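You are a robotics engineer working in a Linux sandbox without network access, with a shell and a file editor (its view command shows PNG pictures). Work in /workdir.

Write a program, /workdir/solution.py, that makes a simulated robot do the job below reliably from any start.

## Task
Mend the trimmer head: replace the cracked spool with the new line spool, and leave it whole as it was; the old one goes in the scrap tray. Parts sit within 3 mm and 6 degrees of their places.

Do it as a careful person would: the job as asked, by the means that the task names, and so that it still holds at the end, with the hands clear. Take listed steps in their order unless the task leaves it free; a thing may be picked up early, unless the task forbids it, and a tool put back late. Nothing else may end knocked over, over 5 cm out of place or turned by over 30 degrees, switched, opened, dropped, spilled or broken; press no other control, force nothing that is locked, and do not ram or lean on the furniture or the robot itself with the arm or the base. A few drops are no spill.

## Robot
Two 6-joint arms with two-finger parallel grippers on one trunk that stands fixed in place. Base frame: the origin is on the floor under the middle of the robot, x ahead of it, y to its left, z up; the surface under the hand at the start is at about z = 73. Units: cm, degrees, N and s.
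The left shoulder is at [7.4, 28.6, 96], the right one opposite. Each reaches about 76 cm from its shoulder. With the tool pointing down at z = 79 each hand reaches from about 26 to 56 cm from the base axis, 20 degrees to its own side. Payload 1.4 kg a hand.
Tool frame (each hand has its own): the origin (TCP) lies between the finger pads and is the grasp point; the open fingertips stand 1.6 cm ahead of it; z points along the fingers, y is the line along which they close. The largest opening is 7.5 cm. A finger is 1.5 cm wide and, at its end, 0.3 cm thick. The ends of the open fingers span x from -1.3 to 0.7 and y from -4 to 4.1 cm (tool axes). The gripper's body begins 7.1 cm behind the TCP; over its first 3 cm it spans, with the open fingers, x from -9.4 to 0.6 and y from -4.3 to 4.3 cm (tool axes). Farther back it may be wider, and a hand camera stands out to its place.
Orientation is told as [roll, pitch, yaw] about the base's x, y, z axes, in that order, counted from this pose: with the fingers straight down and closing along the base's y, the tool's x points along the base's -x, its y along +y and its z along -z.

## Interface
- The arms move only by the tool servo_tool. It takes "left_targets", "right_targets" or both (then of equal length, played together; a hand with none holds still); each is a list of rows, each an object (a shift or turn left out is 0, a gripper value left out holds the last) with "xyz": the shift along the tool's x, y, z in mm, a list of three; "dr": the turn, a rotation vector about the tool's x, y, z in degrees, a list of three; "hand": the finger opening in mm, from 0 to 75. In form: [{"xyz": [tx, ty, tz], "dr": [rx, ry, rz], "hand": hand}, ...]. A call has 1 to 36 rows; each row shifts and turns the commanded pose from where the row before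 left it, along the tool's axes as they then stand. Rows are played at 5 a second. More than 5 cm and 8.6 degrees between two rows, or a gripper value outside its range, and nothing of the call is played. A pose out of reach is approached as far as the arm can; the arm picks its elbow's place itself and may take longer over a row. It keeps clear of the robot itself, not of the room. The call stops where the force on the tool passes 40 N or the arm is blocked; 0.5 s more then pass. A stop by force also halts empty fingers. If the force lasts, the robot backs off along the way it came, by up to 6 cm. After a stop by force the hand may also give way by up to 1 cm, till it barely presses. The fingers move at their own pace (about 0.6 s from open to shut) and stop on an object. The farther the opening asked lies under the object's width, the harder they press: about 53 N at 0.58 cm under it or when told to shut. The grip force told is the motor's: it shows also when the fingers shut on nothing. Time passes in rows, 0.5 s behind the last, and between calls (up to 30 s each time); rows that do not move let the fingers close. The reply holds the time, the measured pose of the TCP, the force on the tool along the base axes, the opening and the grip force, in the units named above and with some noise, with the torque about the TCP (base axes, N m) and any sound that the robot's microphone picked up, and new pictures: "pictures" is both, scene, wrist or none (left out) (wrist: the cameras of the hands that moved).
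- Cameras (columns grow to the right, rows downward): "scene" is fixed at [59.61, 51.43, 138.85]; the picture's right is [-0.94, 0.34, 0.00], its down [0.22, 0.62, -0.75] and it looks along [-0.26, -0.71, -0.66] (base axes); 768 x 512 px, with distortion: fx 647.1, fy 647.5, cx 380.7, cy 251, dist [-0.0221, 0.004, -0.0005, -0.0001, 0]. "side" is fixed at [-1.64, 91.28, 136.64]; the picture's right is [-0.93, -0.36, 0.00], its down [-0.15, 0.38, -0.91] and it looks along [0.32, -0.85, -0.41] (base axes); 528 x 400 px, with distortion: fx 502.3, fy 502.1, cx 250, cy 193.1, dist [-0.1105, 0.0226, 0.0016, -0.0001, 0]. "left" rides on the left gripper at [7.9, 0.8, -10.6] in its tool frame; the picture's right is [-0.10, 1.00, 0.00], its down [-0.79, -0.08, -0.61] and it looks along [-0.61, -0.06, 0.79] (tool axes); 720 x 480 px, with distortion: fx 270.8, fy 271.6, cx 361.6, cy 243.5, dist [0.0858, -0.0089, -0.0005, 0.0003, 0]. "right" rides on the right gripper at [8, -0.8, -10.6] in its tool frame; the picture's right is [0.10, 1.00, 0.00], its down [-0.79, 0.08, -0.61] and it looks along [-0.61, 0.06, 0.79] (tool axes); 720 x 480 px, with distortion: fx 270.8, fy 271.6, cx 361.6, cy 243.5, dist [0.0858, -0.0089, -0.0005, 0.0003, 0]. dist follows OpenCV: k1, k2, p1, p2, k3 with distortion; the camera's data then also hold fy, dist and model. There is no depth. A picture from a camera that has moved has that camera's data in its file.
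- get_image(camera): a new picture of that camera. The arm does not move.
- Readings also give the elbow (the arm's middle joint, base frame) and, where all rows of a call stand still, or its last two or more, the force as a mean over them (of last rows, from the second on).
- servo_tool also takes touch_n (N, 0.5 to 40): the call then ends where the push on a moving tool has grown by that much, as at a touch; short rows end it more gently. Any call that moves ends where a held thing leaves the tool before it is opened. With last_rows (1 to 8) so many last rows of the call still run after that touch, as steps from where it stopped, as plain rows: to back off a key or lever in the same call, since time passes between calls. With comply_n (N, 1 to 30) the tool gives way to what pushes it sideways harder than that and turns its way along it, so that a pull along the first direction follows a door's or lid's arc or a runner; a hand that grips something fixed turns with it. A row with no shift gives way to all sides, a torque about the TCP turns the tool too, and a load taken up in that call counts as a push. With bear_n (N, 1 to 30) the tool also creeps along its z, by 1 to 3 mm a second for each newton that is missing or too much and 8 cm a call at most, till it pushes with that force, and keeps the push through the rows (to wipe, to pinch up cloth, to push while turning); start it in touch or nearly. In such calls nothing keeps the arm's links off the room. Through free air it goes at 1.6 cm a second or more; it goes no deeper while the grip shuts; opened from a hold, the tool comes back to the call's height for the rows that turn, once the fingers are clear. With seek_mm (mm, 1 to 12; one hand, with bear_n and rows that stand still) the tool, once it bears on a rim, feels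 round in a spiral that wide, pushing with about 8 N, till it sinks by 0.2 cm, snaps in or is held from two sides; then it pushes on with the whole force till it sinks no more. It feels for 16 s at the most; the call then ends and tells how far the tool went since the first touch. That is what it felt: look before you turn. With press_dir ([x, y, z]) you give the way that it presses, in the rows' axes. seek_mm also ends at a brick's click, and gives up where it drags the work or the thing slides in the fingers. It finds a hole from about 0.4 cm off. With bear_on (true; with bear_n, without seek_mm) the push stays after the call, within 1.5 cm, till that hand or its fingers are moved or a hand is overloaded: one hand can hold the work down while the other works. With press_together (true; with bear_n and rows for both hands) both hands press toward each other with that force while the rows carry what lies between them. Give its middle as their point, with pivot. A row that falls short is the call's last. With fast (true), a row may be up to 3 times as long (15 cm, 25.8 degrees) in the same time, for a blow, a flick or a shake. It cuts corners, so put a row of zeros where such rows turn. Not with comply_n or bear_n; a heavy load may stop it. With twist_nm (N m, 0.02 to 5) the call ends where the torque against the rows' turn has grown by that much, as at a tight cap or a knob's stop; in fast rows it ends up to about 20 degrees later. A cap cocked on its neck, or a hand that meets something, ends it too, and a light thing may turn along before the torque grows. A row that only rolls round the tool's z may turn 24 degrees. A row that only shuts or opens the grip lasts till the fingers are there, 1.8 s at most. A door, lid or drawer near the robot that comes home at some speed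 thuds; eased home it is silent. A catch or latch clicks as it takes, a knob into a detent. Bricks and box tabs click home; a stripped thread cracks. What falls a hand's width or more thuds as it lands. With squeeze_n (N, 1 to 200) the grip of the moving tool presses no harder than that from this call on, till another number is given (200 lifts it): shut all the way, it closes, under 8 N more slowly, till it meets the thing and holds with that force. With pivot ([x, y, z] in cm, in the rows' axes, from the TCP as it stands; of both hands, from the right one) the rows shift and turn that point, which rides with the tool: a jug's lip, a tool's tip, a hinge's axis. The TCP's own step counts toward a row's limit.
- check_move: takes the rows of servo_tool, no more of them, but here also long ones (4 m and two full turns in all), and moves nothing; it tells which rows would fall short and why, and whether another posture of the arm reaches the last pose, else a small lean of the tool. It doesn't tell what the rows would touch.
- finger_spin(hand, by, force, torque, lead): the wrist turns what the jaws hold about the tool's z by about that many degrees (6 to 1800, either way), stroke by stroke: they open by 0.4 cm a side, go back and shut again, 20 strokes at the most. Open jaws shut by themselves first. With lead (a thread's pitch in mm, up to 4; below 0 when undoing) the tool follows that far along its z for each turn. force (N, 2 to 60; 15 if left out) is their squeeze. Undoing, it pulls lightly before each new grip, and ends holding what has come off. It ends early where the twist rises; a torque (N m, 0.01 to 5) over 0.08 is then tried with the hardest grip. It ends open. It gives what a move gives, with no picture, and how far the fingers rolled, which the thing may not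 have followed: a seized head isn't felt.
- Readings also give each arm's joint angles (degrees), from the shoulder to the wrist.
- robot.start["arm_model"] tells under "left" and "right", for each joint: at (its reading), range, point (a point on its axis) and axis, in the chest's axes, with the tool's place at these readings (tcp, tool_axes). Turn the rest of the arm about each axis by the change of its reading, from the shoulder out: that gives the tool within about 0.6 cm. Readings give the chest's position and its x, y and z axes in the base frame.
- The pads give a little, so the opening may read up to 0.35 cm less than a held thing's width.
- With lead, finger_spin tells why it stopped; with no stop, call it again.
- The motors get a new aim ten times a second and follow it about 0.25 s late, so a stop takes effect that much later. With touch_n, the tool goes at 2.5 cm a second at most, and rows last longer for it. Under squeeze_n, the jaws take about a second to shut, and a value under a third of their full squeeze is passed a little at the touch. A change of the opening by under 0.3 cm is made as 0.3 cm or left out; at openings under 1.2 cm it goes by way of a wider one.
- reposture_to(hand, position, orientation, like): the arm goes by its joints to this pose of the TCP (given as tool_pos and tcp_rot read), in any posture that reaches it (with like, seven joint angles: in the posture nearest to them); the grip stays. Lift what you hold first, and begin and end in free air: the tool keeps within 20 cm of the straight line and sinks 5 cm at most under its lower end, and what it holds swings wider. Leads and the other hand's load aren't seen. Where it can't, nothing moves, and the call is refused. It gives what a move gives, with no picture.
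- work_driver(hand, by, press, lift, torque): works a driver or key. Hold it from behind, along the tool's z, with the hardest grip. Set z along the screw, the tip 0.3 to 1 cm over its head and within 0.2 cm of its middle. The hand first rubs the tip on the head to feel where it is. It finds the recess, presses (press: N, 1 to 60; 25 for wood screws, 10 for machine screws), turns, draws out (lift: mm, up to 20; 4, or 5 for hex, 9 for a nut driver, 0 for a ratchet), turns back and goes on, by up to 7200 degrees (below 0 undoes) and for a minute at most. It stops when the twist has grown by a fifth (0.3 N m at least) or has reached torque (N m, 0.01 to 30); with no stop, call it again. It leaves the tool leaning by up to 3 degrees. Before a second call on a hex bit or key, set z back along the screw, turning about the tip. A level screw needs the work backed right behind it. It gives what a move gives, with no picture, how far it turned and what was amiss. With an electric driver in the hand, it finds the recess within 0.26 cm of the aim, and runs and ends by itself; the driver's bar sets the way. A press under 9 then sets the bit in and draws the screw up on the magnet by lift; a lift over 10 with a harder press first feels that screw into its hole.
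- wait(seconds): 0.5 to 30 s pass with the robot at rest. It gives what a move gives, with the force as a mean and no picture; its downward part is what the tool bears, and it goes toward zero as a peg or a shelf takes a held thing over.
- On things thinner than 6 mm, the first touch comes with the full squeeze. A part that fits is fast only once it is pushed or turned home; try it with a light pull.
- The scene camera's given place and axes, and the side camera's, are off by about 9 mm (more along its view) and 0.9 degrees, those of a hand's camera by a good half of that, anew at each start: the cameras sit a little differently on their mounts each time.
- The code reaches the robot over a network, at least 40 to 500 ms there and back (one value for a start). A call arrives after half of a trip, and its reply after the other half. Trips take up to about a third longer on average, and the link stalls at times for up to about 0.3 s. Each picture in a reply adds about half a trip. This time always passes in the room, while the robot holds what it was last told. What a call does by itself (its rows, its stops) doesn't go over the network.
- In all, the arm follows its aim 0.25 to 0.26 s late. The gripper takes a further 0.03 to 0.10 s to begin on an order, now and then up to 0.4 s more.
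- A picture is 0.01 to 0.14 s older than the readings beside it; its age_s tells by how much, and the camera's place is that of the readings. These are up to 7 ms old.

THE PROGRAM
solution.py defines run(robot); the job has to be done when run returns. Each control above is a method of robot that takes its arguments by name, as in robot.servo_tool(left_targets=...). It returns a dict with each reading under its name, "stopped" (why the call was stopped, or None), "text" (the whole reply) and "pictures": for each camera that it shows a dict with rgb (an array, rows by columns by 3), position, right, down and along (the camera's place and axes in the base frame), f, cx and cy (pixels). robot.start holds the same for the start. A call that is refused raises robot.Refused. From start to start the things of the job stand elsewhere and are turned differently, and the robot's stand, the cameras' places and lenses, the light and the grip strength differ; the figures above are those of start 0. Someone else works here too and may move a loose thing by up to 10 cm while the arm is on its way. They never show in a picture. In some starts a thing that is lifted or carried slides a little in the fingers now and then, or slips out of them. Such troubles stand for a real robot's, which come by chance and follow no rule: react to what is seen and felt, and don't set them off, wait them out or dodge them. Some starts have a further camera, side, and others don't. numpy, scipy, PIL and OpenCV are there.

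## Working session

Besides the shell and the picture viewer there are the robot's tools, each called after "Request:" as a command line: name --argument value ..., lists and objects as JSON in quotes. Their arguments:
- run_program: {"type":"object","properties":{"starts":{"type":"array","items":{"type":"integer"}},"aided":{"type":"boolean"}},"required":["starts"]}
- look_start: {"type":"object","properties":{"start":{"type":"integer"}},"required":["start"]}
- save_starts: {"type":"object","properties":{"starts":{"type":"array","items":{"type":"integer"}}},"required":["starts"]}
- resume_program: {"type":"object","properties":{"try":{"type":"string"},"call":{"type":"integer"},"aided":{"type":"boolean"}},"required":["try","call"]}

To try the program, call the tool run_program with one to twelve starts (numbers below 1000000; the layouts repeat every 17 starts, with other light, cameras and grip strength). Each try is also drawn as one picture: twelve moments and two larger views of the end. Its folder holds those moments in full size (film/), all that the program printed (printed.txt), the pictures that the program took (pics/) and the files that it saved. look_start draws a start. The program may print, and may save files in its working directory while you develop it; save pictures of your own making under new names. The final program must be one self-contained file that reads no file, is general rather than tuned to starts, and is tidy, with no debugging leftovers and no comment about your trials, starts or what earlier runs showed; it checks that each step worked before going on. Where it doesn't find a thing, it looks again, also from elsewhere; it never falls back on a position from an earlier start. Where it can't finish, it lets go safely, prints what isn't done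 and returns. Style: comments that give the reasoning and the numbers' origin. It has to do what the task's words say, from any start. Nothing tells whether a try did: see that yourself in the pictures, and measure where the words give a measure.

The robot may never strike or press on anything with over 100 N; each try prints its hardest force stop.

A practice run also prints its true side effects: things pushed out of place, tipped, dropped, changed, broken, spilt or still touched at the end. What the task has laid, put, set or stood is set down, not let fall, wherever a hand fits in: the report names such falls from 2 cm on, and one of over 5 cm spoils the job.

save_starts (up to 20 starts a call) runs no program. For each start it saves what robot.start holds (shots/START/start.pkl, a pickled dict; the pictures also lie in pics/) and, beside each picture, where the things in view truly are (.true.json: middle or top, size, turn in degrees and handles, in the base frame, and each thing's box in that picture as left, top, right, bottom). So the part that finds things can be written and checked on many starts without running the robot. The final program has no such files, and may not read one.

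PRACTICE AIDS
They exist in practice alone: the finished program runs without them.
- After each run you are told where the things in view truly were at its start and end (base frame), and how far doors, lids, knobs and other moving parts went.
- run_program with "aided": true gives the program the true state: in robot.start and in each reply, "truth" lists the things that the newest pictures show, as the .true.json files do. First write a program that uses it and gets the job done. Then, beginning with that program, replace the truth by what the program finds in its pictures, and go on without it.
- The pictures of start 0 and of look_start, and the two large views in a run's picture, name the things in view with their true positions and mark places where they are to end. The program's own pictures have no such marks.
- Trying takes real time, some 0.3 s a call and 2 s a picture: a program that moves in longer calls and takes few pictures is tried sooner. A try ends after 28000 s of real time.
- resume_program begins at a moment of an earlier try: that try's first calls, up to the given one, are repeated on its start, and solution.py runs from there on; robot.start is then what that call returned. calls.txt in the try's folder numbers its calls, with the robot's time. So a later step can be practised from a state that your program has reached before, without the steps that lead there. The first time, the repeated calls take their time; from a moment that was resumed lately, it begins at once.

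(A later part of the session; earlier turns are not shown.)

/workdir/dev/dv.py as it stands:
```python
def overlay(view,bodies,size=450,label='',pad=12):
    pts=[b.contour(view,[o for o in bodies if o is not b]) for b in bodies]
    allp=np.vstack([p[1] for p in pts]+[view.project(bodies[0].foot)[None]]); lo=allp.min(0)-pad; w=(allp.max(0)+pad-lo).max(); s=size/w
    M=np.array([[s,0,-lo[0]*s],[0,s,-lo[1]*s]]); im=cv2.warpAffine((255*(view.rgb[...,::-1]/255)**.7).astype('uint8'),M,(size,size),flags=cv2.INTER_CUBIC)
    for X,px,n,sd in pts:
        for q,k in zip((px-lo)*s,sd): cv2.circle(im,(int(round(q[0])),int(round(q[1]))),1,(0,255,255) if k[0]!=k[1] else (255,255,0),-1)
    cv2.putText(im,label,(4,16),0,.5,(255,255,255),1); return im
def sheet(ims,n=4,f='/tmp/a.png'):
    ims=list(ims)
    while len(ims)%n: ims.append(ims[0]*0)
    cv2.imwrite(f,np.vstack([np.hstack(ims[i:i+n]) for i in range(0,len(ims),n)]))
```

```bash
cd /workdir/runs; awk '$1>=66 && $1<=104' 040_start479/trace.txt | awk '!/detect/ || ($0 ~ / e (0\.[4-9]|1)/)' | cut -c1-170
```

```text
 66   110 held #87 right cracked spool 1 [ 47.05 -13.47  81.63] tilt 0.37 e 0.7 c  v  
 66   110 place 12.7 board [39.    2.   73.94] 10
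 67   113 !! None stopped in row 5 (right hand): the held thing left the tool; the commanded pose is now the [] [43.21, -4.98, 86.24]
 67   113 ## Setback: the cracked spool slipped from the fingers.
 69   115 detect #93 right cracked spool 1 [ 46.59 -13.26  79.16] tilt 0.56 e 0.48 c 0.04 v 0.93 
 69   115 detect #99 right cracked spool 1 [62.11  1.07 76.58] tilt 25.4 e 0.68 c 1.0 v 0.24 
 69   115 detect #104 right cracked spool 1 [41.99  2.08 76.49] tilt 30.35 e 0.46 c 0.78 v 0.96 
 69   115 detect #106 right cracked spool 1 [ 46.67 -13.22  79.25] tilt 2.43 e 0.43 c 0.05 v 0.94 
 69   115 detect #107 right cracked spool 1 [42.17  2.33 76.79] tilt 25.95 e 0.41 c 0.74 v 0.93 
 69   115 detect #109 right cracked spool 1 [ 46.58 -13.26  79.16] tilt 0.59 e 0.48 c 0.04 v 0.93 
 69   115 ## Looking for the cracked spool from elsewhere.
 70   115 lookout tcp [36.58 -9.36 92.94] rpy [ 0. -5. 30.] middle [43.21 -4.88 73.94] cost -12.06
 72   122 detect #139 right cracked spool 1 [64.09 -1.36 75.22] tilt 2.89 e 0.45 c 0.96 v 0.31 
 72   122 detect #143 right cracked spool 1 [ 45.82 -13.32  80.08] tilt 7.15 e 0.43 c 0.07 v 0.87 
 72   122 detect #144 right cracked spool 1 [40.68  2.41 76.86] tilt 25.14 e 0.45 c 0.77 v 0.83 
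 72   122 detect #147 right cracked spool 1 [41.38  2.16 76.9 ] tilt 28.94 e 0.6 c 0.84 v 0.83 
 72   122 detect #149 right cracked spool 1 [ 46.07 -13.26  80.01] tilt 5.92 e 0.47 c 0.08 v 0.85 
 72   122 detect #150 right cracked spool 1 [41.97  2.24 75.67] tilt 19.52 e 0.44 c 0.7 v 0.91 
 72   122 detect #152 right cracked spool 1 [ 45.89 -13.33  79.76] tilt 1.43 e 0.52 c 0.07 v 0.86 
 72   122 detect #155 right cracked spool 1 [ 45.73 -13.47  79.87] tilt 3.39 e 0.44 c 0.08 v 0.88 
 72   122 detect #158 right cracked spool 1 [ 46.29 -13.28  79.83] tilt 11.9 e 0.43 c 0.08 v 0.81 
 72   122 tray #176 0.51 [47.55 14.6 ] -90 None
 72   122 grip cracked spool left [  0.  15. -70.] 12.51
 76   139 detect #181 left cracked spool 1 [42.71  2.1  76.24] tilt 31.57 e 0.61 c 0.97 v 0.99 
 76   139 detect #185 left cracked spool 1 [42.72  2.1  76.24] tilt 31.75 e 0.6 c 0.97 v 0.99 
 76   139 detect #186 left cracked spool 1 [42.72  2.11 76.24] tilt 31.6 e 0.61 c 0.97 v 0.99 
 79   144 detect #194 left cracked spool 1 [42.54  2.06 76.23] tilt 31.92 e 0.58 c 0.95 v 0.96 
 79   144 detect #199 left cracked spool 1 [42.49  2.06 76.22] tilt 31.47 e 0.55 c 0.95 v 0.96 
 79   144 detect #200 left cracked spool 1 [42.58  1.91 76.19] tilt 35.27 e 0.54 c 0.96 v 0.96 
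 79   144 detect #201 left cracked spool 1 [42.64  2.07 76.22] tilt 30.99 e 0.5 c 0.94 v 0.97 
 79   144 detect #202 left cracked spool 1 [42.54  2.05 76.23] tilt 32.19 e 0.57 c 0.95 v 0.96 
 79   144 detect #203 left cracked spool 1 [42.57  1.96 76.2 ] tilt 34.22 e 0.52 c 0.95 v 0.96 
 81   148 near [-0.02  0.04  1.09] F [-2.9  2.3 -0.6]
 83   153 closed cracked spool [42.11  3.99 79.95] 0.0 F [-0.9  1.2  0.3]
 83   153 ## Setback: the fingers shut to 0.0 cm, which is not the width of the cracked spool.
 86   158 grip cracked spool left [  0.  15. -70.] 11.16
 89   162 detect #214 left cracked spool 1 [42.48  1.65 76.21] tilt 36.04 e 0.62 c 0.98 v 1.0 
 89   162 detect #219 left cracked spool 1 [42.49  1.69 76.21] tilt 34.94 e 0.56 c 0.98 v 1.0 
 89   162 detect #220 left cracked spool 1 [42.48  1.68 76.21] tilt 35.19 e 0.57 c 0.98 v 1.0 
 89   162 detect #221 left cracked spool 1 [42.47  1.66 76.21] tilt 35.65 e 0.57 c 0.98 v 1.0 
 89   162 detect #222 left cracked spool 1 [42.47  1.66 76.21] tilt 35.61 e 0.61 c 0.98 v 1.0 
 89   162 detect #223 left cracked spool 1 [42.49  1.65 76.21] tilt 35.88 e 0.57 c 0.98 v 1.0 
 92   166 detect #227 left cracked spool 1 [42.27  1.46 76.16] tilt 36.08 e 0.57 c 0.96 v 0.97 
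 92   166 detect #232 left cracked spool 1 [42.28  1.46 76.17] tilt 36.16 e 0.57 c 0.96 v 0.96 
 92   166 detect #233 left cracked spool 1 [42.27  1.46 76.16] tilt 36.11 e 0.56 c 0.96 v 0.96 
 92   166 detect #234 left cracked spool 1 [42.32  1.47 76.14] tilt 33.62 e 0.43 c 0.94 v 0.96 
 92   166 detect #235 left cracked spool 1 [42.27  1.46 76.16] tilt 36.1 e 0.58 c 0.96 v 0.97 
 92   166 detect #236 left cracked spool 1 [42.27  1.46 76.16] tilt 36.12 e 0.56 c 0.96 v 0.96 
 94   171 near [0.17 0.04 0.93] F [-3.9  1.6  0.1]
 96   176 closed cracked spool [42.16  3.78 79.66] 0.0 F [-1.6  1.7  0.2]
 96   176 ## Setback: the fingers shut to 0.0 cm, which is not the width of the cracked spool.
 99   181 grip cracked spool left [  0.  20. -70.] 12.31
102   184 detect #248 left cracked spool 1 [42.9  -0.32 75.53] tilt 2.1 e 0.56 c 0.81 v 1.0 
102   184 detect #250 left cracked spool 1 [42.9  -0.32 75.52] tilt 2.21 e 0.57 c 0.81 v 1.0 
103   187 !! None  ['row 4 (row 4: joint 4 at its end (1 is at the shoulder); short by 0.8 cm and 4.0 degrees)'] [42.35, 2.08, 85.16]
104   188 !! None  ['row 1 (row 1: joint 4 at its end (1 is at the shoulder); short by 0.8 cm and 4.0 degrees)'] [42.27, 2.22, 84.81]
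104   188 ## Setback: the left hand fell short of its aim.
```

```bash
cd /workdir/dev; awk '$1>=69 && $1<=72' ../runs/040_start479/trace.txt | grep -E "#(9[0-7]|13[5-9]|14[0-2]) " | cut -c1-150; python lg.py 040_start479 c 104 147 181
```

```text
 69   115 detect #92 right cracked spool 1 [43.19 -3.67 73.42] tilt 5.01 e 0.09 c 0.01 v 0.99 
 69   115 detect #93 right cracked spool 1 [ 46.59 -13.26  79.16] tilt 0.56 e 0.48 c 0.04 v 0.93 
 69   115 detect #94 right cracked spool 1 [42.55  4.2  74.9 ] tilt 7.73 e 0.31 c 0.71 v 0.93 
 69   115 detect #95 right cracked spool 1 [63.83  2.6  75.42] tilt 0.7 e 0.37 c 0.93 v 0.35 
 69   115 detect #96 right cracked spool 1 [34.94 31.76 76.02] tilt 4.03 e 0.09 c 0.99 v 0.44 
 69   115 detect #97 right cracked spool 1 [ 46.5  -13.24  80.79] tilt 1.29 e 0.25 c 0.06 v 1.0 
 72   122 detect #135 right cracked spool 1 [43.44 -3.54 73.7 ] tilt 3.6 e 0.18 c 0.04 v 0.99 
 72   122 detect #136 right cracked spool 1 [ 46.38 -13.13  79.45] tilt 6.02 e 0.35 c 0.1 v 0.82 
 72   122 detect #137 right cracked spool 1 [42.43  3.8  74.95] tilt 11.57 e 0.38 c 0.76 v 0.84 
 72   122 detect #138 right cracked spool 1 [48.54 11.15 72.22] tilt 0.19 e 0.22 c 0.69 v 0.65 
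 72   122 detect #139 right cracked spool 1 [64.09 -1.36 75.22] tilt 2.89 e 0.45 c 0.96 v 0.31 
 72   122 detect #140 right cracked spool 1 [ 45.99 -13.38  80.29] tilt 2.76 e 0.35 c 0.09 v 0.86 
 72   122 detect #141 right cracked spool 1 [42.13  4.39 74.66] tilt 17.25 e 0.3 c 0.84 v 0.8 
 72   122 detect #142 right cracked spool 1 [47.88 10.72 75.1 ] tilt 18.37 e 0.24 c 0.7 v 0.56 
```

View /tmp/a.png

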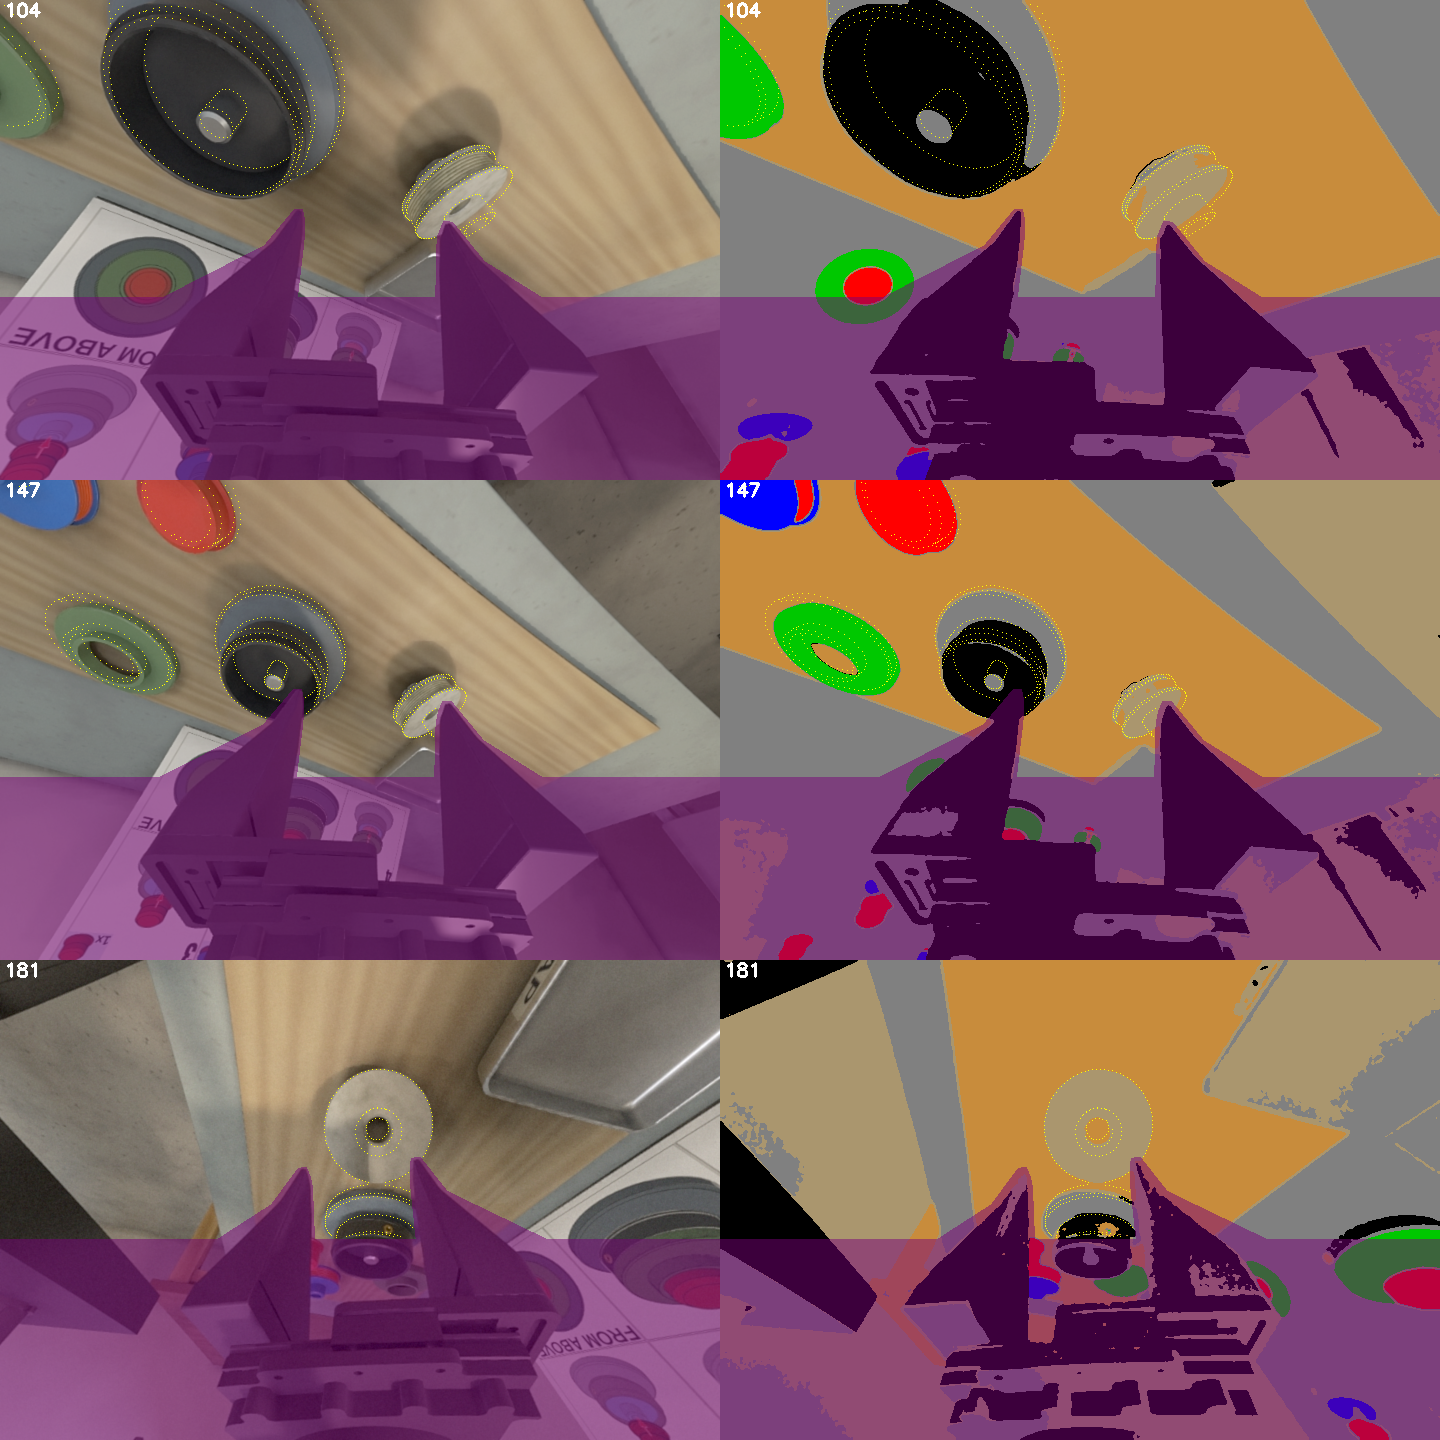

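```bash
cd /workdir/runs; ls -d 0{19,20,21,25,26,30,31,33,34,35,37,38,40}_* | wc -l; cat 0{19,20,21,25,26,30,31,33,34,35,37,38,40}_*/printed.txt | grep -o "the [a-z ]* slipped" | sort | uniq -c; grep -H "left the tool" 0{20,21,25,26,30,31,33,34,37,40}_*/trace.txt | sed 's/stopped in//; s/: the held.*\[\]//; s/.trace.txt//' | while read l; do echo "$l" | cut -c1-110; done; grep -l "Not done" 0{19,20,21,25,26,30,31,33,34,35,37,38,40}_*/printed.txt; cat /workdir/dev/stage2.py
```

```text
144
      6 the cover slipped
     10 the cracked spool slipped
     10 the knob slipped
     11 the new spool slipped
020_start100:119   213 !! None  row 4 (right hand) [42.94, -27.98, 84.14]
020_start109: 94   165 !! None  row 7 (right hand) [36.61, -6.17, 89.18]
020_start111: 18    26 !! None  row 2 (right hand) [30.93, -5.8, 88.11]
026_start129: 92   158 !! None  row 4 (right hand) [38.4, -23.36, 85.97]
026_start131: 71   106 !! thud  row 5 (left hand) [31.08, 11.58, 93.76]
026_start133: 69   105 !! None  row 1 (left hand) [33.45, -9.16, 87.21]
030_start142: 96   177 !! None  row 1 (right hand) [48.95, -24.1, 86.09]
030_start143: 94   147 !! None  row 4 (right hand) [43.4, -19.73, 85.89]
031_start152: 66   105 !! None  row 2 (left hand) [28.91, -9.43, 87.35]
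031_start154: 65    96 !! None  row 2 (left hand) [44.94, 8.07, 86.35]
031_start156:115   238 !! None  row 8 (right hand) [43.0, -33.71, 80.91]
031_start159:122   245 !! None  row 4 (right hand) [37.12, -24.16, 84.37]
033_start160:146   228 !! None  row 7 (left hand) [34.96, 38.04, 79.65]
033_start165: 65   125 !! None  row 8 (left hand) [30.76, -5.06, 84.42]
033_start166: 98   198 !! None  row 4 (right hand) [47.15, -25.63, 84.91]
034_start182: 47    64 !! None  row 11 (right hand) [41.18, -32.09, 79.37]
040_start462: 71   115 !! None  row 5 (right hand) [39.01, -0.03, 82.67]
040_start476: 91   159 !! None  row 6 (left hand) [33.47, -2.09, 89.22]
040_start479: 67   113 !! None  row 5 (right hand) [43.21, -4.98, 86.24]
019_start35/printed.txt
019_start38/printed.txt
021_start113/printed.txt
021_start114/printed.txt
035_start304/printed.txt
040_start479/printed.txt

# ======== practice only: lets a carried part go in mid-air once or twice, over a chosen thing, to test the recovery
STAGED = []; _park = Job.park
def staged_park(self, hand, foot, turn):
    name = hand.held.name
    if name in STAGED or name == 'new spool': return _park(self, hand, foot, turn)
    STAGED.append(name); rng = np.random.default_rng(int(abs(self.head.foot[0]) * 1000) + len(STAGED))
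    cands = [b for k, b in self.things.items() if k != 'housing'] + [self.tray]
    cands = [b for b in cands if hand.reaches(b.foot + 12 * UP, hand.upright(0), 3.)]
    if not cands: return _park(self, hand, foot, turn)
    b = cands[rng.integers(len(cands))]
    off = about(2, rng.uniform(0, 360))[:, 0] * rng.uniform(0, b.radius)
    self.carry(hand, at_height(b.foot + off, hand.floor + 6.5), 0); say('STAGE', name, getattr(b, 'name', 'tray'), off)
    slip = Slip(hand.carried()); hand.open(7.5); hand.shift(2); raise slip
Job.park = staged_park
```

Request:
run_program --starts '[600,601,602,603,604,605,606,607,608,609,610,611]'

```text
start 600: the program ran to its end; ended at 291 s after 185 calls; force stops 0; side effects: none; picture: runs/041_start600/film.png
truly, at the start (base frame, cm): trimmer head middle [44.9, 0.3, 77.4], turned -113.0 degrees; new line spool middle [42.9, -24.6, 76.2], turned -166.0 degrees; bump knob middle [44.9, 0.3, 81.8], turned -113.0 degrees; head cover middle [44.9, 0.3, 81.0], turned -113.0 degrees; scrap tray top [57.9, 21.7, 74.6], turned 89.0 degrees; trimmer head board middle [49.9, -0.2, 73.6], turned -91.0 degrees; scrap tray middle [57.9, 21.7, 75.6], turned -91.0 degrees
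truly, at the end (base frame, cm): trimmer head middle [44.9, 0.3, 77.4], turned -113.0 degrees; new line spool middle [44.8, 0.2, 79.6], turned -135.0 degrees; bump knob middle [44.9, 0.2, 81.8], turned -113.0 degrees; head cover middle [44.9, 0.3, 81.0], turned -112.0 degrees; cracked spool middle [57.3, 21.9, 76.6], turned -93.0 degrees; scrap tray top [57.9, 21.6, 74.6], turned 89.0 degrees
84 Setback: the new spool was not where it had been.
185 The head is mended and the old spool is in the tray.

start 601: the program ran to its end; ended at 293 s after 179 calls; force stops 0; side effects: none; picture: runs/041_start601/film.png
truly, at the start (base frame, cm): trimmer head middle [36.3, -6.5, 77.4], turned -91.0 degrees; new line spool middle [49.7, -23.8, 76.2], turned -162.0 degrees; bump knob middle [36.3, -6.5, 81.8], turned -91.0 degrees; head cover middle [36.3, -6.5, 81.0], turned -91.0 degrees; scrap tray top [46.2, 20.7, 74.6], turned 92.0 degrees; trimmer head board middle [39.5, -1.5, 73.6], turned -88.0 degrees; scrap tray middle [46.2, 20.7, 75.6], turned -88.0 degrees
truly, at the end (base frame, cm): trimmer head middle [36.3, -6.5, 77.4], turned -91.0 degrees; new line spool middle [36.2, -6.5, 79.6], turned -143.0 degrees; bump knob middle [36.2, -6.5, 81.8], turned -92.0 degrees; head cover middle [36.3, -6.5, 81.0], turned -93.0 degrees; cracked spool middle [46.0, 21.4, 76.6], turned -61.0 degrees; scrap tray top [46.2, 20.7, 74.6], turned 92.0 degrees; scrap tray middle [46.2, 20.7, 75.6], turned -88.0 degrees
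179 The head is mended and the old spool is in the tray.

start 602: the program ran to its end; ended at 301 s after 178 calls; force stops 0; side effects: none; picture: runs/041_start602/film.png
truly, at the start (base frame, cm): trimmer head middle [31.7, 6.4, 77.4], turned -102.0 degrees; new line spool middle [43.5, -19.6, 76.2], turned -106.0 degrees; bump knob middle [31.7, 6.4, 81.8], turned -102.0 degrees; head cover middle [31.7, 6.4, 81.0], turned -102.0 degrees; scrap tray top [44.1, 25.9, 74.6], turned 87.0 degrees; trimmer head board middle [35.4, 4.3, 73.6], turned -93.0 degrees; scrap tray middle [44.1, 25.9, 75.6], turned -93.0 degrees; trimmer head leaflet middle [66.3, -1.6, 86.3], turned -88.0 degrees
truly, at the end (base frame, cm): trimmer head middle [31.7, 6.4, 77.4], turned -102.0 degrees; new line spool middle [31.8, 6.4, 79.6], turned -76.0 degrees; bump knob middle [31.8, 6.4, 81.8], turned -102.0 degrees; head cover middle [31.7, 6.4, 81.0], turned -102.0 degrees; cracked spool middle [44.3, 25.8, 76.6], turned -72.0 degrees; scrap tray top [44.1, 25.9, 74.6], turned 87.0 degrees; scrap tray middle [44.1, 25.9, 75.6], turned -93.0 degrees
178 The head is mended and the old spool is in the tray.

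start 603: the program ran to its end; ended at 368 s after 206 calls; force stops 0; side effects: none; picture: runs/041_start603/film.png
truly, at the start (base frame, cm): trimmer head middle [39.2, 2.1, 77.4], turned -68.0 degrees; new line spool middle [34.2, -23.8, 76.2], turned 89.0 degrees; bump knob middle [39.2, 2.1, 81.8], turned -68.0 degrees; head cover middle [39.2, 2.1, 81.0], turned -68.0 degrees; scrap tray top [40.3, 24.4, 74.6], turned 89.0 degrees; trimmer head board middle [32.5, 2.5, 73.6], turned -91.0 degrees; scrap tray middle [40.3, 24.4, 75.6], turned -91.0 degrees; trimmer head leaflet middle [62.6, -1.3, 86.3], turned -88.0 degrees
truly, at the end (base frame, cm): trimmer head middle [39.2, 2.1, 77.4], turned -68.0 degrees; new line spool middle [39.3, 2.1, 79.6], turned 107.0 degrees; bump knob middle [39.2, 2.0, 81.8], turned -68.0 degrees; head cover middle [39.2, 2.1, 81.0], turned -68.0 degrees; cracked spool middle [40.2, 24.6, 76.6], turned -36.0 degrees; scrap tray top [40.3, 24.4, 74.6], turned 89.0 degrees; scrap tray middle [40.3, 24.4, 75.6], turned -91.0 degrees
68 Setback: the cracked spool slipped from the fingers.
132 Setback: the knob was not where it had been.
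206 The head is mended and the old spool is in the tray.

start 604: the program ran to its end; ended at 299 s after 180 calls; force stops 0; side effects: none; picture: runs/041_start604/film.png
truly, at the start (base frame, cm): trimmer head middle [31.1, -6.8, 77.4], turned -102.0 degrees; new line spool middle [44.6, -25.4, 76.2], turned 129.0 degrees; bump knob middle [31.1, -6.8, 81.8], turned -102.0 degrees; head cover middle [31.1, -6.8, 81.0], turned -102.0 degrees; scrap tray top [44.6, 15.6, 74.6], turned 89.0 degrees; scrap tray middle [44.6, 15.6, 75.6], turned -91.0 degrees; trimmer head board middle [36.8, -6.3, 73.6], turned -91.0 degrees; trimmer head leaflet middle [67.3, -0.5, 86.3], turned -89.0 degrees
truly, at the end (base frame, cm): trimmer head middle [31.1, -6.8, 77.4], turned -102.0 degrees; new line spool middle [31.1, -6.7, 79.6], turned 160.0 degrees; bump knob middle [31.2, -6.7, 81.8], turned -101.0 degrees; head cover middle [31.1, -6.8, 81.0], turned -101.0 degrees; cracked spool middle [45.7, 17.0, 76.6], turned -71.0 degrees; scrap tray top [44.6, 15.6, 74.6], turned 89.0 degrees; scrap tray middle [44.6, 15.6, 75.6], turned -91.0 degrees
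180 The head is mended and the old spool is in the tray.

start 605: the program ran to its end; ended at 292 s after 188 calls; force stops 0; side effects: none; picture: runs/041_start605/film.png
truly, at the start (base frame, cm): trimmer head middle [36.1, 2.9, 77.4], turned -115.0 degrees; new line spool middle [38.5, -23.6, 76.2], turned -153.0 degrees; bump knob middle [36.1, 2.9, 81.8], turned -115.0 degrees; head cover middle [36.1, 2.9, 81.0], turned -115.0 degrees; scrap tray top [47.8, 23.6, 74.6], turned 90.0 degrees; trimmer head board middle [40.3, 1.6, 73.6], turned -90.0 degrees; scrap tray middle [47.8, 23.6, 75.6], turned -90.0 degrees; trimmer head leaflet middle [71.9, -2.7, 86.3], turned -87.0 degrees
truly, at the end (base frame, cm): trimmer head middle [36.1, 2.9, 77.4], turned -115.0 degrees; new line spool middle [36.0, 2.9, 79.6], turned -112.0 degrees; bump knob middle [36.1, 2.9, 81.8], turned -112.0 degrees; head cover middle [36.1, 2.9, 81.0], turned -115.0 degrees; cracked spool middle [47.9, 24.0, 76.6], turned -115.0 degrees; scrap tray top [47.8, 23.6, 74.6], turned 90.0 degrees; scrap tray middle [47.8, 23.6, 75.6], turned -90.0 degrees
117 Setback: the knob was not where it had been.
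188 The head is mended and the old spool is in the tray.

start 606: the program ran to its end; ended at 274 s after 189 calls; force stops 0; side effects: none; picture: runs/041_start606/film.png
truly, at the start (base frame, cm): trimmer head middle [23.7, 21.3, 77.4], turned -34.0 degrees; new line spool middle [38.0, 15.3, 76.2], turned -60.0 degrees; bump knob middle [23.8, 21.3, 81.8], turned -35.0 degrees; head cover middle [23.7, 21.3, 81.0], turned -34.0 degrees; scrap tray top [12.5, 49.0, 74.6], turned 134.0 degrees; trimmer head board middle [22.2, 28.1, 73.6], turned -46.0 degrees; trimmer head leaflet middle [39.0, 54.0, 86.3], turned -48.0 degrees; scrap tray middle [12.5, 49.0, 75.6], turned -46.0 degrees
truly, at the end (base frame, cm): trimmer head middle [23.7, 21.3, 77.4], turned -34.0 degrees; new line spool middle [23.7, 21.3, 79.6], turned -81.0 degrees; bump knob middle [23.7, 21.2, 81.8], turned -36.0 degrees; head cover middle [23.7, 21.3, 81.0], turned -34.0 degrees; cracked spool middle [10.6, 50.8, 76.6], turned 56.0 degrees; scrap tray top [12.5, 49.0, 74.6], turned 134.0 degrees; trimmer head leaflet middle [39.0, 54.0, 86.3], turned -48.0 degrees; scrap tray middle [12.5, 49.0, 75.6], turned -46.0 degrees; trimmer head board middle [22.2, 28.1, 73.6], turned -46.0 degrees
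8 Looking for the tray from elsewhere.
189 The head is mended and the old spool is in the tray.

start 607: the program ran to its end; ended at 367 s after 198 calls; force stops 0; side effects: none; picture: runs/041_start607/film.png
truly, at the start (base frame, cm): trimmer head middle [29.5, -6.5, 77.4], turned -117.0 degrees; new line spool middle [26.3, -31.5, 76.2], turned -179.0 degrees; bump knob middle [29.5, -6.5, 81.8], turned -117.0 degrees; head cover middle [29.5, -6.5, 81.0], turned -117.0 degrees; scrap tray top [43.2, 16.0, 74.6], turned 88.0 degrees; trimmer head board middle [34.9, -5.7, 73.6], turned -92.0 degrees; scrap tray middle [43.2, 16.0, 75.6], turned -92.0 degrees; trimmer head leaflet middle [64.1, 0.4, 86.3], turned -91.0 degrees
truly, at the end (base frame, cm): trimmer head middle [29.5, -6.5, 77.4], turned -117.0 degrees; new line spool middle [29.5, -6.5, 79.6], turned -146.0 degrees; bump knob middle [29.5, -6.5, 81.8], turned -117.0 degrees; head cover middle [29.5, -6.5, 81.0], turned -117.0 degrees; cracked spool middle [43.4, 15.8, 76.6], turned -86.0 degrees; scrap tray top [43.2, 16.0, 74.6], turned 88.0 degrees; scrap tray middle [43.2, 16.0, 75.6], turned -92.0 degrees
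96 Setback: the new spool slipped from the fingers.
198 The head is mended and the old spool is in the tray.

start 608: the program ran to its end; ended at 361 s after 184 calls; force stops 0; side effects: none; picture: runs/041_start608/film.png
truly, at the start (base frame, cm): trimmer head middle [41.2, -4.7, 77.4], turned -111.0 degrees; new line spool middle [47.2, -25.5, 76.2], turned 30.0 degrees; bump knob middle [41.2, -4.7, 81.8], turned -111.0 degrees; head cover middle [41.2, -4.7, 81.0], turned -111.0 degrees; scrap tray top [53.8, 21.5, 74.6], turned 91.0 degrees; trimmer head board middle [46.5, -0.6, 73.6], turned -89.0 degrees; scrap tray middle [53.8, 21.5, 75.6], turned -89.0 degrees
truly, at the end (base frame, cm): trimmer head middle [41.2, -4.7, 77.4], turned -111.0 degrees; new line spool middle [41.3, -4.7, 79.6], turned 40.0 degrees; bump knob middle [41.3, -4.7, 81.8], turned -111.0 degrees; head cover middle [41.2, -4.7, 81.0], turned -112.0 degrees; cracked spool middle [53.8, 21.7, 76.6], turned -81.0 degrees; scrap tray top [53.8, 21.5, 74.6], turned 91.0 degrees
184 The head is mended and the old spool is in the tray.

start 609: the program ran to its end; ended at 309 s after 177 calls; force stops 0; side effects: none; picture: runs/041_start609/film.png
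truly, at the start (base frame, cm): trimmer head middle [34.3, -7.4, 77.4], turned -71.0 degrees; new line spool middle [35.2, -29.9, 76.2], turned 24.0 degrees; bump knob middle [34.3, -7.4, 81.8], turned -71.0 degrees; head cover middle [34.3, -7.4, 81.0], turned -71.0 degrees; scrap tray top [37.1, 17.0, 74.6], turned 91.0 degrees; scrap tray middle [37.1, 17.0, 75.6], turned -89.0 degrees; trimmer head board middle [30.1, -5.1, 73.6], turned -89.0 degrees; trimmer head leaflet middle [62.3, -14.4, 86.3], turned -93.0 degrees
truly, at the end (base frame, cm): trimmer head middle [34.3, -7.3, 77.4], turned -71.0 degrees; new line spool middle [34.3, -7.4, 79.6], turned 54.0 degrees; bump knob middle [34.3, -7.4, 81.8], turned -71.0 degrees; head cover middle [34.3, -7.3, 81.0], turned -71.0 degrees; cracked spool middle [37.0, 17.3, 76.6], turned -51.0 degrees; scrap tray top [37.1, 17.1, 74.6], turned 91.0 degrees; scrap tray middle [37.1, 17.1, 75.6], turned -89.0 degrees
177 The head is mended and the old spool is in the tray.

start 610: the program ran to its end; ended at 347 s after 200 calls; force stops 0; side effects: none; picture: runs/041_start610/film.png
truly, at the start (base frame, cm): trimmer head middle [45.8, 0.3, 77.4], turned -107.0 degrees; new line spool middle [57.9, -24.2, 76.2], turned -37.0 degrees; bump knob middle [45.8, 0.3, 81.8], turned -107.0 degrees; head cover middle [45.8, 0.3, 81.0], turned -107.0 degrees; scrap tray top [57.5, 25.4, 74.6], turned 92.0 degrees; trimmer head board middle [50.7, 3.2, 73.6], turned -88.0 degrees; scrap tray middle [57.5, 25.4, 75.6], turned -88.0 degrees
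truly, at the end (base frame, cm): trimmer head middle [45.8, 0.3, 77.4], turned -107.0 degrees; new line spool middle [45.7, 0.3, 79.6], turned -16.0 degrees; bump knob middle [45.7, 0.3, 81.8], turned -108.0 degrees; head cover middle [45.8, 0.3, 81.0], turned -108.0 degrees; cracked spool middle [57.4, 25.2, 76.6], turned -92.0 degrees; scrap tray top [57.5, 25.4, 74.6], turned 92.0 degrees
65 Setback: the cracked spool slipped from the fingers.
200 The head is mended and the old spool is in the tray.

start 611: the program ran to its end; ended at 311 s after 191 calls; force stops 0; side effects: none; picture: runs/041_start611/film.png
truly, at the start (base frame, cm): trimmer head middle [30.8, -6.0, 77.4], turned -83.0 degrees; new line spool middle [30.3, -22.3, 76.2], turned -163.0 degrees; bump knob middle [30.8, -6.0, 81.8], turned -83.0 degrees; head cover middle [30.8, -6.0, 81.0], turned -83.0 degrees; scrap tray top [45.7, 15.9, 74.6], turned 90.0 degrees; scrap tray middle [45.7, 15.9, 75.6], turned -90.0 degrees; trimmer head board middle [38.1, -6.1, 73.6], turned -90.0 degrees; trimmer head leaflet middle [68.3, 0.3, 86.3], turned -90.0 degrees
truly, at the end (base frame, cm): trimmer head middle [30.8, -5.9, 77.4], turned -83.0 degrees; new line spool middle [30.9, -6.0, 79.6], turned -141.0 degrees; bump knob middle [30.9, -6.0, 81.8], turned -83.0 degrees; head cover middle [30.8, -5.9, 81.0], turned -84.0 degrees; cracked spool middle [45.5, 16.4, 76.6], turned -64.0 degrees; scrap tray top [45.7, 15.9, 74.6], turned 90.0 degrees; scrap tray middle [45.7, 15.9, 75.6], turned -90.0 degrees
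91 Setback: the new spool slipped from the fingers.
191 The head is mended and the old spool is in the tray.
```

Request:
run_program --starts '[612,613,614,615,616,617,618,619,620,621,622,623]'

```text
start 612: the program ran to its end; ended at 381 s after 203 calls; force stops 0; side effects: none; picture: runs/042_start612/film.png
truly, at the start (base frame, cm): trimmer head middle [47.6, -8.9, 77.4], turned -103.0 degrees; new line spool middle [33.1, -26.4, 76.2], turned -163.0 degrees; bump knob middle [47.6, -8.9, 81.8], turned -103.0 degrees; head cover middle [47.6, -8.9, 81.0], turned -103.0 degrees; scrap tray top [48.5, 8.5, 74.6], turned 91.0 degrees; trimmer head board middle [41.5, -13.6, 73.6], turned -89.0 degrees; scrap tray middle [48.5, 8.5, 75.6], turned -89.0 degrees
truly, at the end (base frame, cm): trimmer head middle [47.6, -8.9, 77.4], turned -103.0 degrees; new line spool middle [47.7, -9.0, 79.6], turned -153.0 degrees; bump knob middle [47.7, -9.0, 81.8], turned -103.0 degrees; head cover middle [47.6, -8.9, 81.0], turned -102.0 degrees; cracked spool middle [48.5, 8.9, 76.6], turned -83.0 degrees; scrap tray top [48.5, 8.5, 74.6], turned 91.0 degrees; trimmer head board middle [41.5, -13.6, 73.6], turned -89.0 degrees
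203 The head is mended and the old spool is in the tray.

start 613: the program ran to its end; ended at 283 s after 172 calls; force stops 0; side effects: none; picture: runs/042_start613/film.png
truly, at the start (base frame, cm): trimmer head middle [44.9, 8.3, 77.4], turned -49.0 degrees; new line spool middle [42.5, -7.9, 76.2], turned 105.0 degrees; bump knob middle [44.9, 8.3, 81.8], turned -49.0 degrees; head cover middle [44.9, 8.3, 81.0], turned -49.0 degrees; scrap tray top [52.9, 26.9, 74.6], turned 88.0 degrees; scrap tray middle [52.9, 26.9, 75.6], turned -92.0 degrees; trimmer head board middle [44.8, 5.1, 73.6], turned -92.0 degrees
truly, at the end (base frame, cm): trimmer head middle [44.9, 8.3, 77.4], turned -49.0 degrees; new line spool middle [45.0, 8.3, 79.6], turned 114.0 degrees; bump knob middle [45.0, 8.3, 81.8], turned -50.0 degrees; head cover middle [44.9, 8.3, 81.0], turned -52.0 degrees; cracked spool middle [52.2, 26.7, 76.6], turned -39.0 degrees; scrap tray top [52.9, 26.9, 74.6], turned 88.0 degrees; scrap tray middle [52.9, 26.9, 75.6], turned -92.0 degrees
172 The head is mended and the old spool is in the tray.

start 614: the program ran to its end; ended at 348 s after 179 calls; force stops 0; side effects: none; picture: runs/042_start614/film.png
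truly, at the start (base frame, cm): trimmer head middle [36.8, -5.1, 77.4], turned -87.0 degrees; new line spool middle [36.4, -28.3, 76.2], turned 142.0 degrees; bump knob middle [36.8, -5.1, 81.8], turned -87.0 degrees; head cover middle [36.8, -5.1, 81.0], turned -87.0 degrees; scrap tray top [47.0, 14.4, 74.6], turned 90.0 degrees; trimmer head board middle [39.5, -7.6, 73.6], turned -90.0 degrees; scrap tray middle [47.0, 14.4, 75.6], turned -90.0 degrees
truly, at the end (base frame, cm): trimmer head middle [36.8, -5.1, 77.4], turned -87.0 degrees; bump knob middle [36.7, -5.0, 81.8], turned -87.0 degrees; head cover middle [36.8, -5.1, 81.0], turned -86.0 degrees; cracked spool middle [46.9, 14.8, 76.6], turned -67.0 degrees; scrap tray top [47.0, 14.4, 74.6], turned 90.0 degrees
179 The head is mended and the old spool is in the tray.

start 615: the program ran to its end; ended at 394 s after 205 calls; force stops 0; side effects: none; picture: runs/042_start615/film.png
truly, at the start (base frame, cm): trimmer head middle [47.0, -13.2, 77.4], turned -93.0 degrees; new line spool middle [42.9, -33.8, 76.2], turned 79.0 degrees; bump knob middle [47.0, -13.2, 81.8], turned -93.0 degrees; head cover middle [47.0, -13.2, 81.0], turned -93.0 degrees; scrap tray top [53.8, 15.3, 74.6], turned 92.0 degrees; trimmer head board middle [46.9, -6.9, 73.6], turned -88.0 degrees; scrap tray middle [53.8, 15.3, 75.6], turned -88.0 degrees
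truly, at the end (base frame, cm): trimmer head middle [47.0, -13.2, 77.4], turned -93.0 degrees; new line spool middle [47.1, -13.2, 79.6], turned 89.0 degrees; bump knob middle [47.0, -13.2, 81.8], turned -94.0 degrees; head cover middle [47.0, -13.2, 81.0], turned -93.0 degrees; cracked spool middle [52.8, 15.7, 76.6], turned -72.0 degrees; scrap tray top [53.8, 15.3, 74.6], turned 92.0 degrees
95 Looking for the tray from elsewhere.
98 Setback: the tray was not beside the hand.
205 The head is mended and the old spool is in the tray.

start 616: the program ran to its end; ended at 308 s after 180 calls; force stops 0; side effects: none; picture: runs/042_start616/film.png
truly, at the start (base frame, cm): trimmer head middle [35.9, -2.2, 77.4], turned -109.0 degrees; new line spool middle [35.0, -21.1, 76.2], turned -143.0 degrees; bump knob middle [35.9, -2.2, 81.8], turned -109.0 degrees; head cover middle [35.9, -2.2, 81.0], turned -109.0 degrees; scrap tray top [49.3, 16.7, 74.6], turned 88.0 degrees; trimmer head board middle [41.0, -5.0, 73.6], turned -92.0 degrees; scrap tray middle [49.3, 16.7, 75.6], turned -92.0 degrees
truly, at the end (base frame, cm): trimmer head middle [35.9, -2.2, 77.4], turned -109.0 degrees; new line spool middle [35.9, -2.2, 79.6], turned -123.0 degrees; bump knob middle [35.9, -2.2, 81.8], turned -110.0 degrees; head cover middle [35.9, -2.2, 81.0], turned -110.0 degrees; cracked spool middle [48.3, 16.5, 76.6], turned -89.0 degrees; scrap tray top [49.3, 16.7, 74.6], turned 88.0 degrees
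180 The head is mended and the old spool is in the tray.

start 617: the program ran to its end; ended at 285 s after 181 calls; force stops 0; side effects: none; picture: runs/042_start617/film.png
truly, at the start (base frame, cm): trimmer head middle [44.9, 0.2, 77.4], turned -113.0 degrees; new line spool middle [42.9, -24.6, 76.2], turned -166.0 degrees; bump knob middle [44.9, 0.2, 81.8], turned -113.0 degrees; head cover middle [44.9, 0.2, 81.0], turned -113.0 degrees; scrap tray top [57.9, 21.6, 74.6], turned 89.0 degrees; trimmer head board middle [49.9, -0.2, 73.6], turned -91.0 degrees; scrap tray middle [57.9, 21.6, 75.6], turned -91.0 degrees
truly, at the end (base frame, cm): trimmer head middle [44.9, 0.2, 77.4], turned -113.0 degrees; new line spool middle [44.9, 0.3, 79.6], turned -146.0 degrees; bump knob middle [44.9, 0.3, 81.8], turned -112.0 degrees; head cover middle [44.9, 0.2, 81.0], turned -112.0 degrees; cracked spool middle [56.9, 21.8, 76.6], turned -93.0 degrees; scrap tray top [57.9, 21.6, 74.6], turned 89.0 degrees
181 The head is mended and the old spool is in the tray.

start 618: the program ran to its end; ended at 333 s after 182 calls; force stops 0; side effects: none; picture: runs/042_start618/film.png
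truly, at the start (base frame, cm): trimmer head middle [36.3, -6.5, 77.4], turned -91.0 degrees; new line spool middle [49.7, -23.8, 76.2], turned -162.0 degrees; bump knob middle [36.3, -6.5, 81.8], turned -91.0 degrees; head cover middle [36.3, -6.5, 81.0], turned -91.0 degrees; scrap tray top [46.2, 20.7, 74.6], turned 92.0 degrees; trimmer head board middle [39.5, -1.6, 73.6], turned -88.0 degrees; scrap tray middle [46.2, 20.7, 75.6], turned -88.0 degrees
truly, at the end (base frame, cm): trimmer head middle [36.3, -6.5, 77.4], turned -91.0 degrees; new line spool middle [36.3, -6.4, 79.6], turned -160.0 degrees; bump knob middle [36.3, -6.4, 81.8], turned -92.0 degrees; head cover middle [36.3, -6.5, 81.0], turned -90.0 degrees; cracked spool middle [45.7, 20.6, 76.6], turned -62.0 degrees; scrap tray top [46.2, 20.7, 74.6], turned 92.0 degrees; scrap tray middle [46.2, 20.7, 75.6], turned -88.0 degrees
83 Setback: the new spool was not where it had been.
182 The head is mended and the old spool is in the tray.

start 619: the program ran to its end; ended at 292 s after 179 calls; force stops 0; side effects: none; picture: runs/042_start619/film.png
truly, at the start (base frame, cm): trimmer head middle [31.7, 6.4, 77.4], turned -102.0 degrees; new line spool middle [43.5, -19.7, 76.2], turned -106.0 degrees; bump knob middle [31.7, 6.4, 81.8], turned -102.0 degrees; head cover middle [31.7, 6.4, 81.0], turned -102.0 degrees; scrap tray top [44.1, 25.9, 74.6], turned 87.0 degrees; trimmer head board middle [35.4, 4.3, 73.6], turned -93.0 degrees; scrap tray middle [44.1, 25.9, 75.6], turned -93.0 degrees; trimmer head leaflet middle [66.3, -1.7, 86.3], turned -88.0 degrees
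truly, at the end (base frame, cm): trimmer head middle [31.7, 6.4, 77.4], turned -102.0 degrees; new line spool middle [31.7, 6.4, 79.6], turned -76.0 degrees; bump knob middle [31.7, 6.4, 81.8], turned -103.0 degrees; head cover middle [31.7, 6.4, 81.0], turned -102.0 degrees; cracked spool middle [43.8, 25.8, 76.6], turned -73.0 degrees; scrap tray top [44.1, 25.9, 74.6], turned 87.0 degrees; scrap tray middle [44.1, 25.9, 75.6], turned -93.0 degrees
179 The head is mended and the old spool is in the tray.

start 620: the program ran to its end; ended at 317 s after 192 calls; force stops 0; side effects: none; picture: runs/042_start620/film.png
truly, at the start (base frame, cm): trimmer head middle [39.2, 2.1, 77.4], turned -68.0 degrees; new line spool middle [34.2, -23.8, 76.2], turned 89.0 degrees; bump knob middle [39.2, 2.1, 81.8], turned -68.0 degrees; head cover middle [39.2, 2.1, 81.0], turned -68.0 degrees; scrap tray top [40.3, 24.4, 74.6], turned 89.0 degrees; scrap tray middle [40.3, 24.4, 75.6], turned -91.0 degrees; trimmer head board middle [32.5, 2.5, 73.6], turned -91.0 degrees; trimmer head leaflet middle [62.6, -1.3, 86.3], turned -88.0 degrees
truly, at the end (base frame, cm): trimmer head middle [39.2, 2.1, 77.4], turned -68.0 degrees; new line spool middle [39.1, 2.1, 79.6], turned 128.0 degrees; bump knob middle [39.1, 2.1, 81.8], turned -68.0 degrees; head cover middle [39.2, 2.1, 81.0], turned -68.0 degrees; cracked spool middle [39.9, 23.3, 76.6], turned -47.0 degrees; scrap tray top [40.3, 24.4, 74.6], turned 89.0 degrees; scrap tray middle [40.3, 24.4, 75.6], turned -91.0 degrees
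87 Setback: the new spool was not where it had been.
192 The head is mended and the old spool is in the tray.

start 621: the program ran to its end; ended at 337 s after 186 calls; force stops 0; side effects: none; picture: runs/042_start621/film.png
truly, at the start (base frame, cm): trimmer head middle [31.1, -6.8, 77.4], turned -102.0 degrees; new line spool middle [44.6, -25.4, 76.2], turned 129.0 degrees; bump knob middle [31.1, -6.8, 81.8], turned -102.0 degrees; head cover middle [31.1, -6.8, 81.0], turned -102.0 degrees; scrap tray top [44.6, 15.6, 74.6], turned 89.0 degrees; trimmer head board middle [36.8, -6.3, 73.6], turned -91.0 degrees; scrap tray middle [44.6, 15.6, 75.6], turned -91.0 degrees; trimmer head leaflet middle [67.3, -0.5, 86.3], turned -89.0 degrees
truly, at the end (base frame, cm): trimmer head middle [31.3, -6.7, 77.4], turned -102.0 degrees; new line spool middle [31.3, -6.6, 79.6], turned 159.0 degrees; bump knob middle [31.3, -6.6, 81.8], turned -99.0 degrees; head cover middle [31.3, -6.7, 81.0], turned -99.0 degrees; cracked spool middle [44.4, 17.0, 76.6], turned -83.0 degrees; scrap tray top [44.6, 15.6, 74.6], turned 89.0 degrees; scrap tray middle [44.6, 15.6, 75.6], turned -91.0 degrees
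113 Setback: the knob was not where it had been.
186 The head is mended and the old spool is in the tray.

start 622: the program ran to its end; ended at 350 s after 180 calls; force stops 0; side effects: none; picture: runs/042_start622/film.png
truly, at the start (base frame, cm): trimmer head middle [36.1, 2.9, 77.4], turned -115.0 degrees; new line spool middle [38.4, -23.6, 76.2], turned -153.0 degrees; bump knob middle [36.1, 2.9, 81.8], turned -115.0 degrees; head cover middle [36.1, 2.9, 81.0], turned -115.0 degrees; scrap tray top [47.8, 23.6, 74.6], turned 90.0 degrees; scrap tray middle [47.8, 23.6, 75.6], turned -90.0 degrees; trimmer head board middle [40.3, 1.6, 73.6], turned -90.0 degrees
truly, at the end (base frame, cm): trimmer head middle [36.1, 2.9, 77.4], turned -115.0 degrees; new line spool middle [36.1, 3.0, 79.6], turned -163.0 degrees; bump knob middle [36.1, 3.0, 81.8], turned -115.0 degrees; head cover middle [36.1, 2.9, 81.0], turned -116.0 degrees; cracked spool middle [47.4, 24.2, 76.6], turned -85.0 degrees; scrap tray top [47.8, 23.6, 74.6], turned 90.0 degrees; scrap tray middle [47.8, 23.6, 75.6], turned -90.0 degrees
180 The head is mended and the old spool is in the tray.

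start 623: the program ran to its end; ended at 277 s after 173 calls; force stops 0; side effects: none; picture: runs/042_start623/film.png
truly, at the start (base frame, cm): trimmer head middle [23.7, 21.3, 77.4], turned -34.0 degrees; new line spool middle [38.0, 15.3, 76.2], turned -60.0 degrees; bump knob middle [23.8, 21.3, 81.8], turned -35.0 degrees; head cover middle [23.7, 21.3, 81.0], turned -34.0 degrees; scrap tray top [12.5, 49.0, 74.6], turned 134.0 degrees; trimmer head board middle [22.2, 28.1, 73.6], turned -46.0 degrees; trimmer head leaflet middle [39.0, 54.0, 86.3], turned -48.0 degrees; scrap tray middle [12.5, 49.0, 75.6], turned -46.0 degrees
truly, at the end (base frame, cm): trimmer head middle [23.7, 21.3, 77.4], turned -34.0 degrees; new line spool middle [23.7, 21.3, 79.6], turned -61.0 degrees; bump knob middle [23.7, 21.2, 81.8], turned -35.0 degrees; head cover middle [23.7, 21.3, 81.0], turned -34.0 degrees; cracked spool middle [12.3, 50.6, 76.6], turned 55.0 degrees; scrap tray top [12.5, 49.0, 74.6], turned 134.0 degrees; trimmer head leaflet middle [39.0, 54.0, 86.3], turned -48.0 degrees; scrap tray middle [12.5, 49.0, 75.6], turned -46.0 degrees; trimmer head board middle [22.2, 28.1, 73.6], turned -46.0 degrees
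173 The head is mended and the old spool is in the tray.
```

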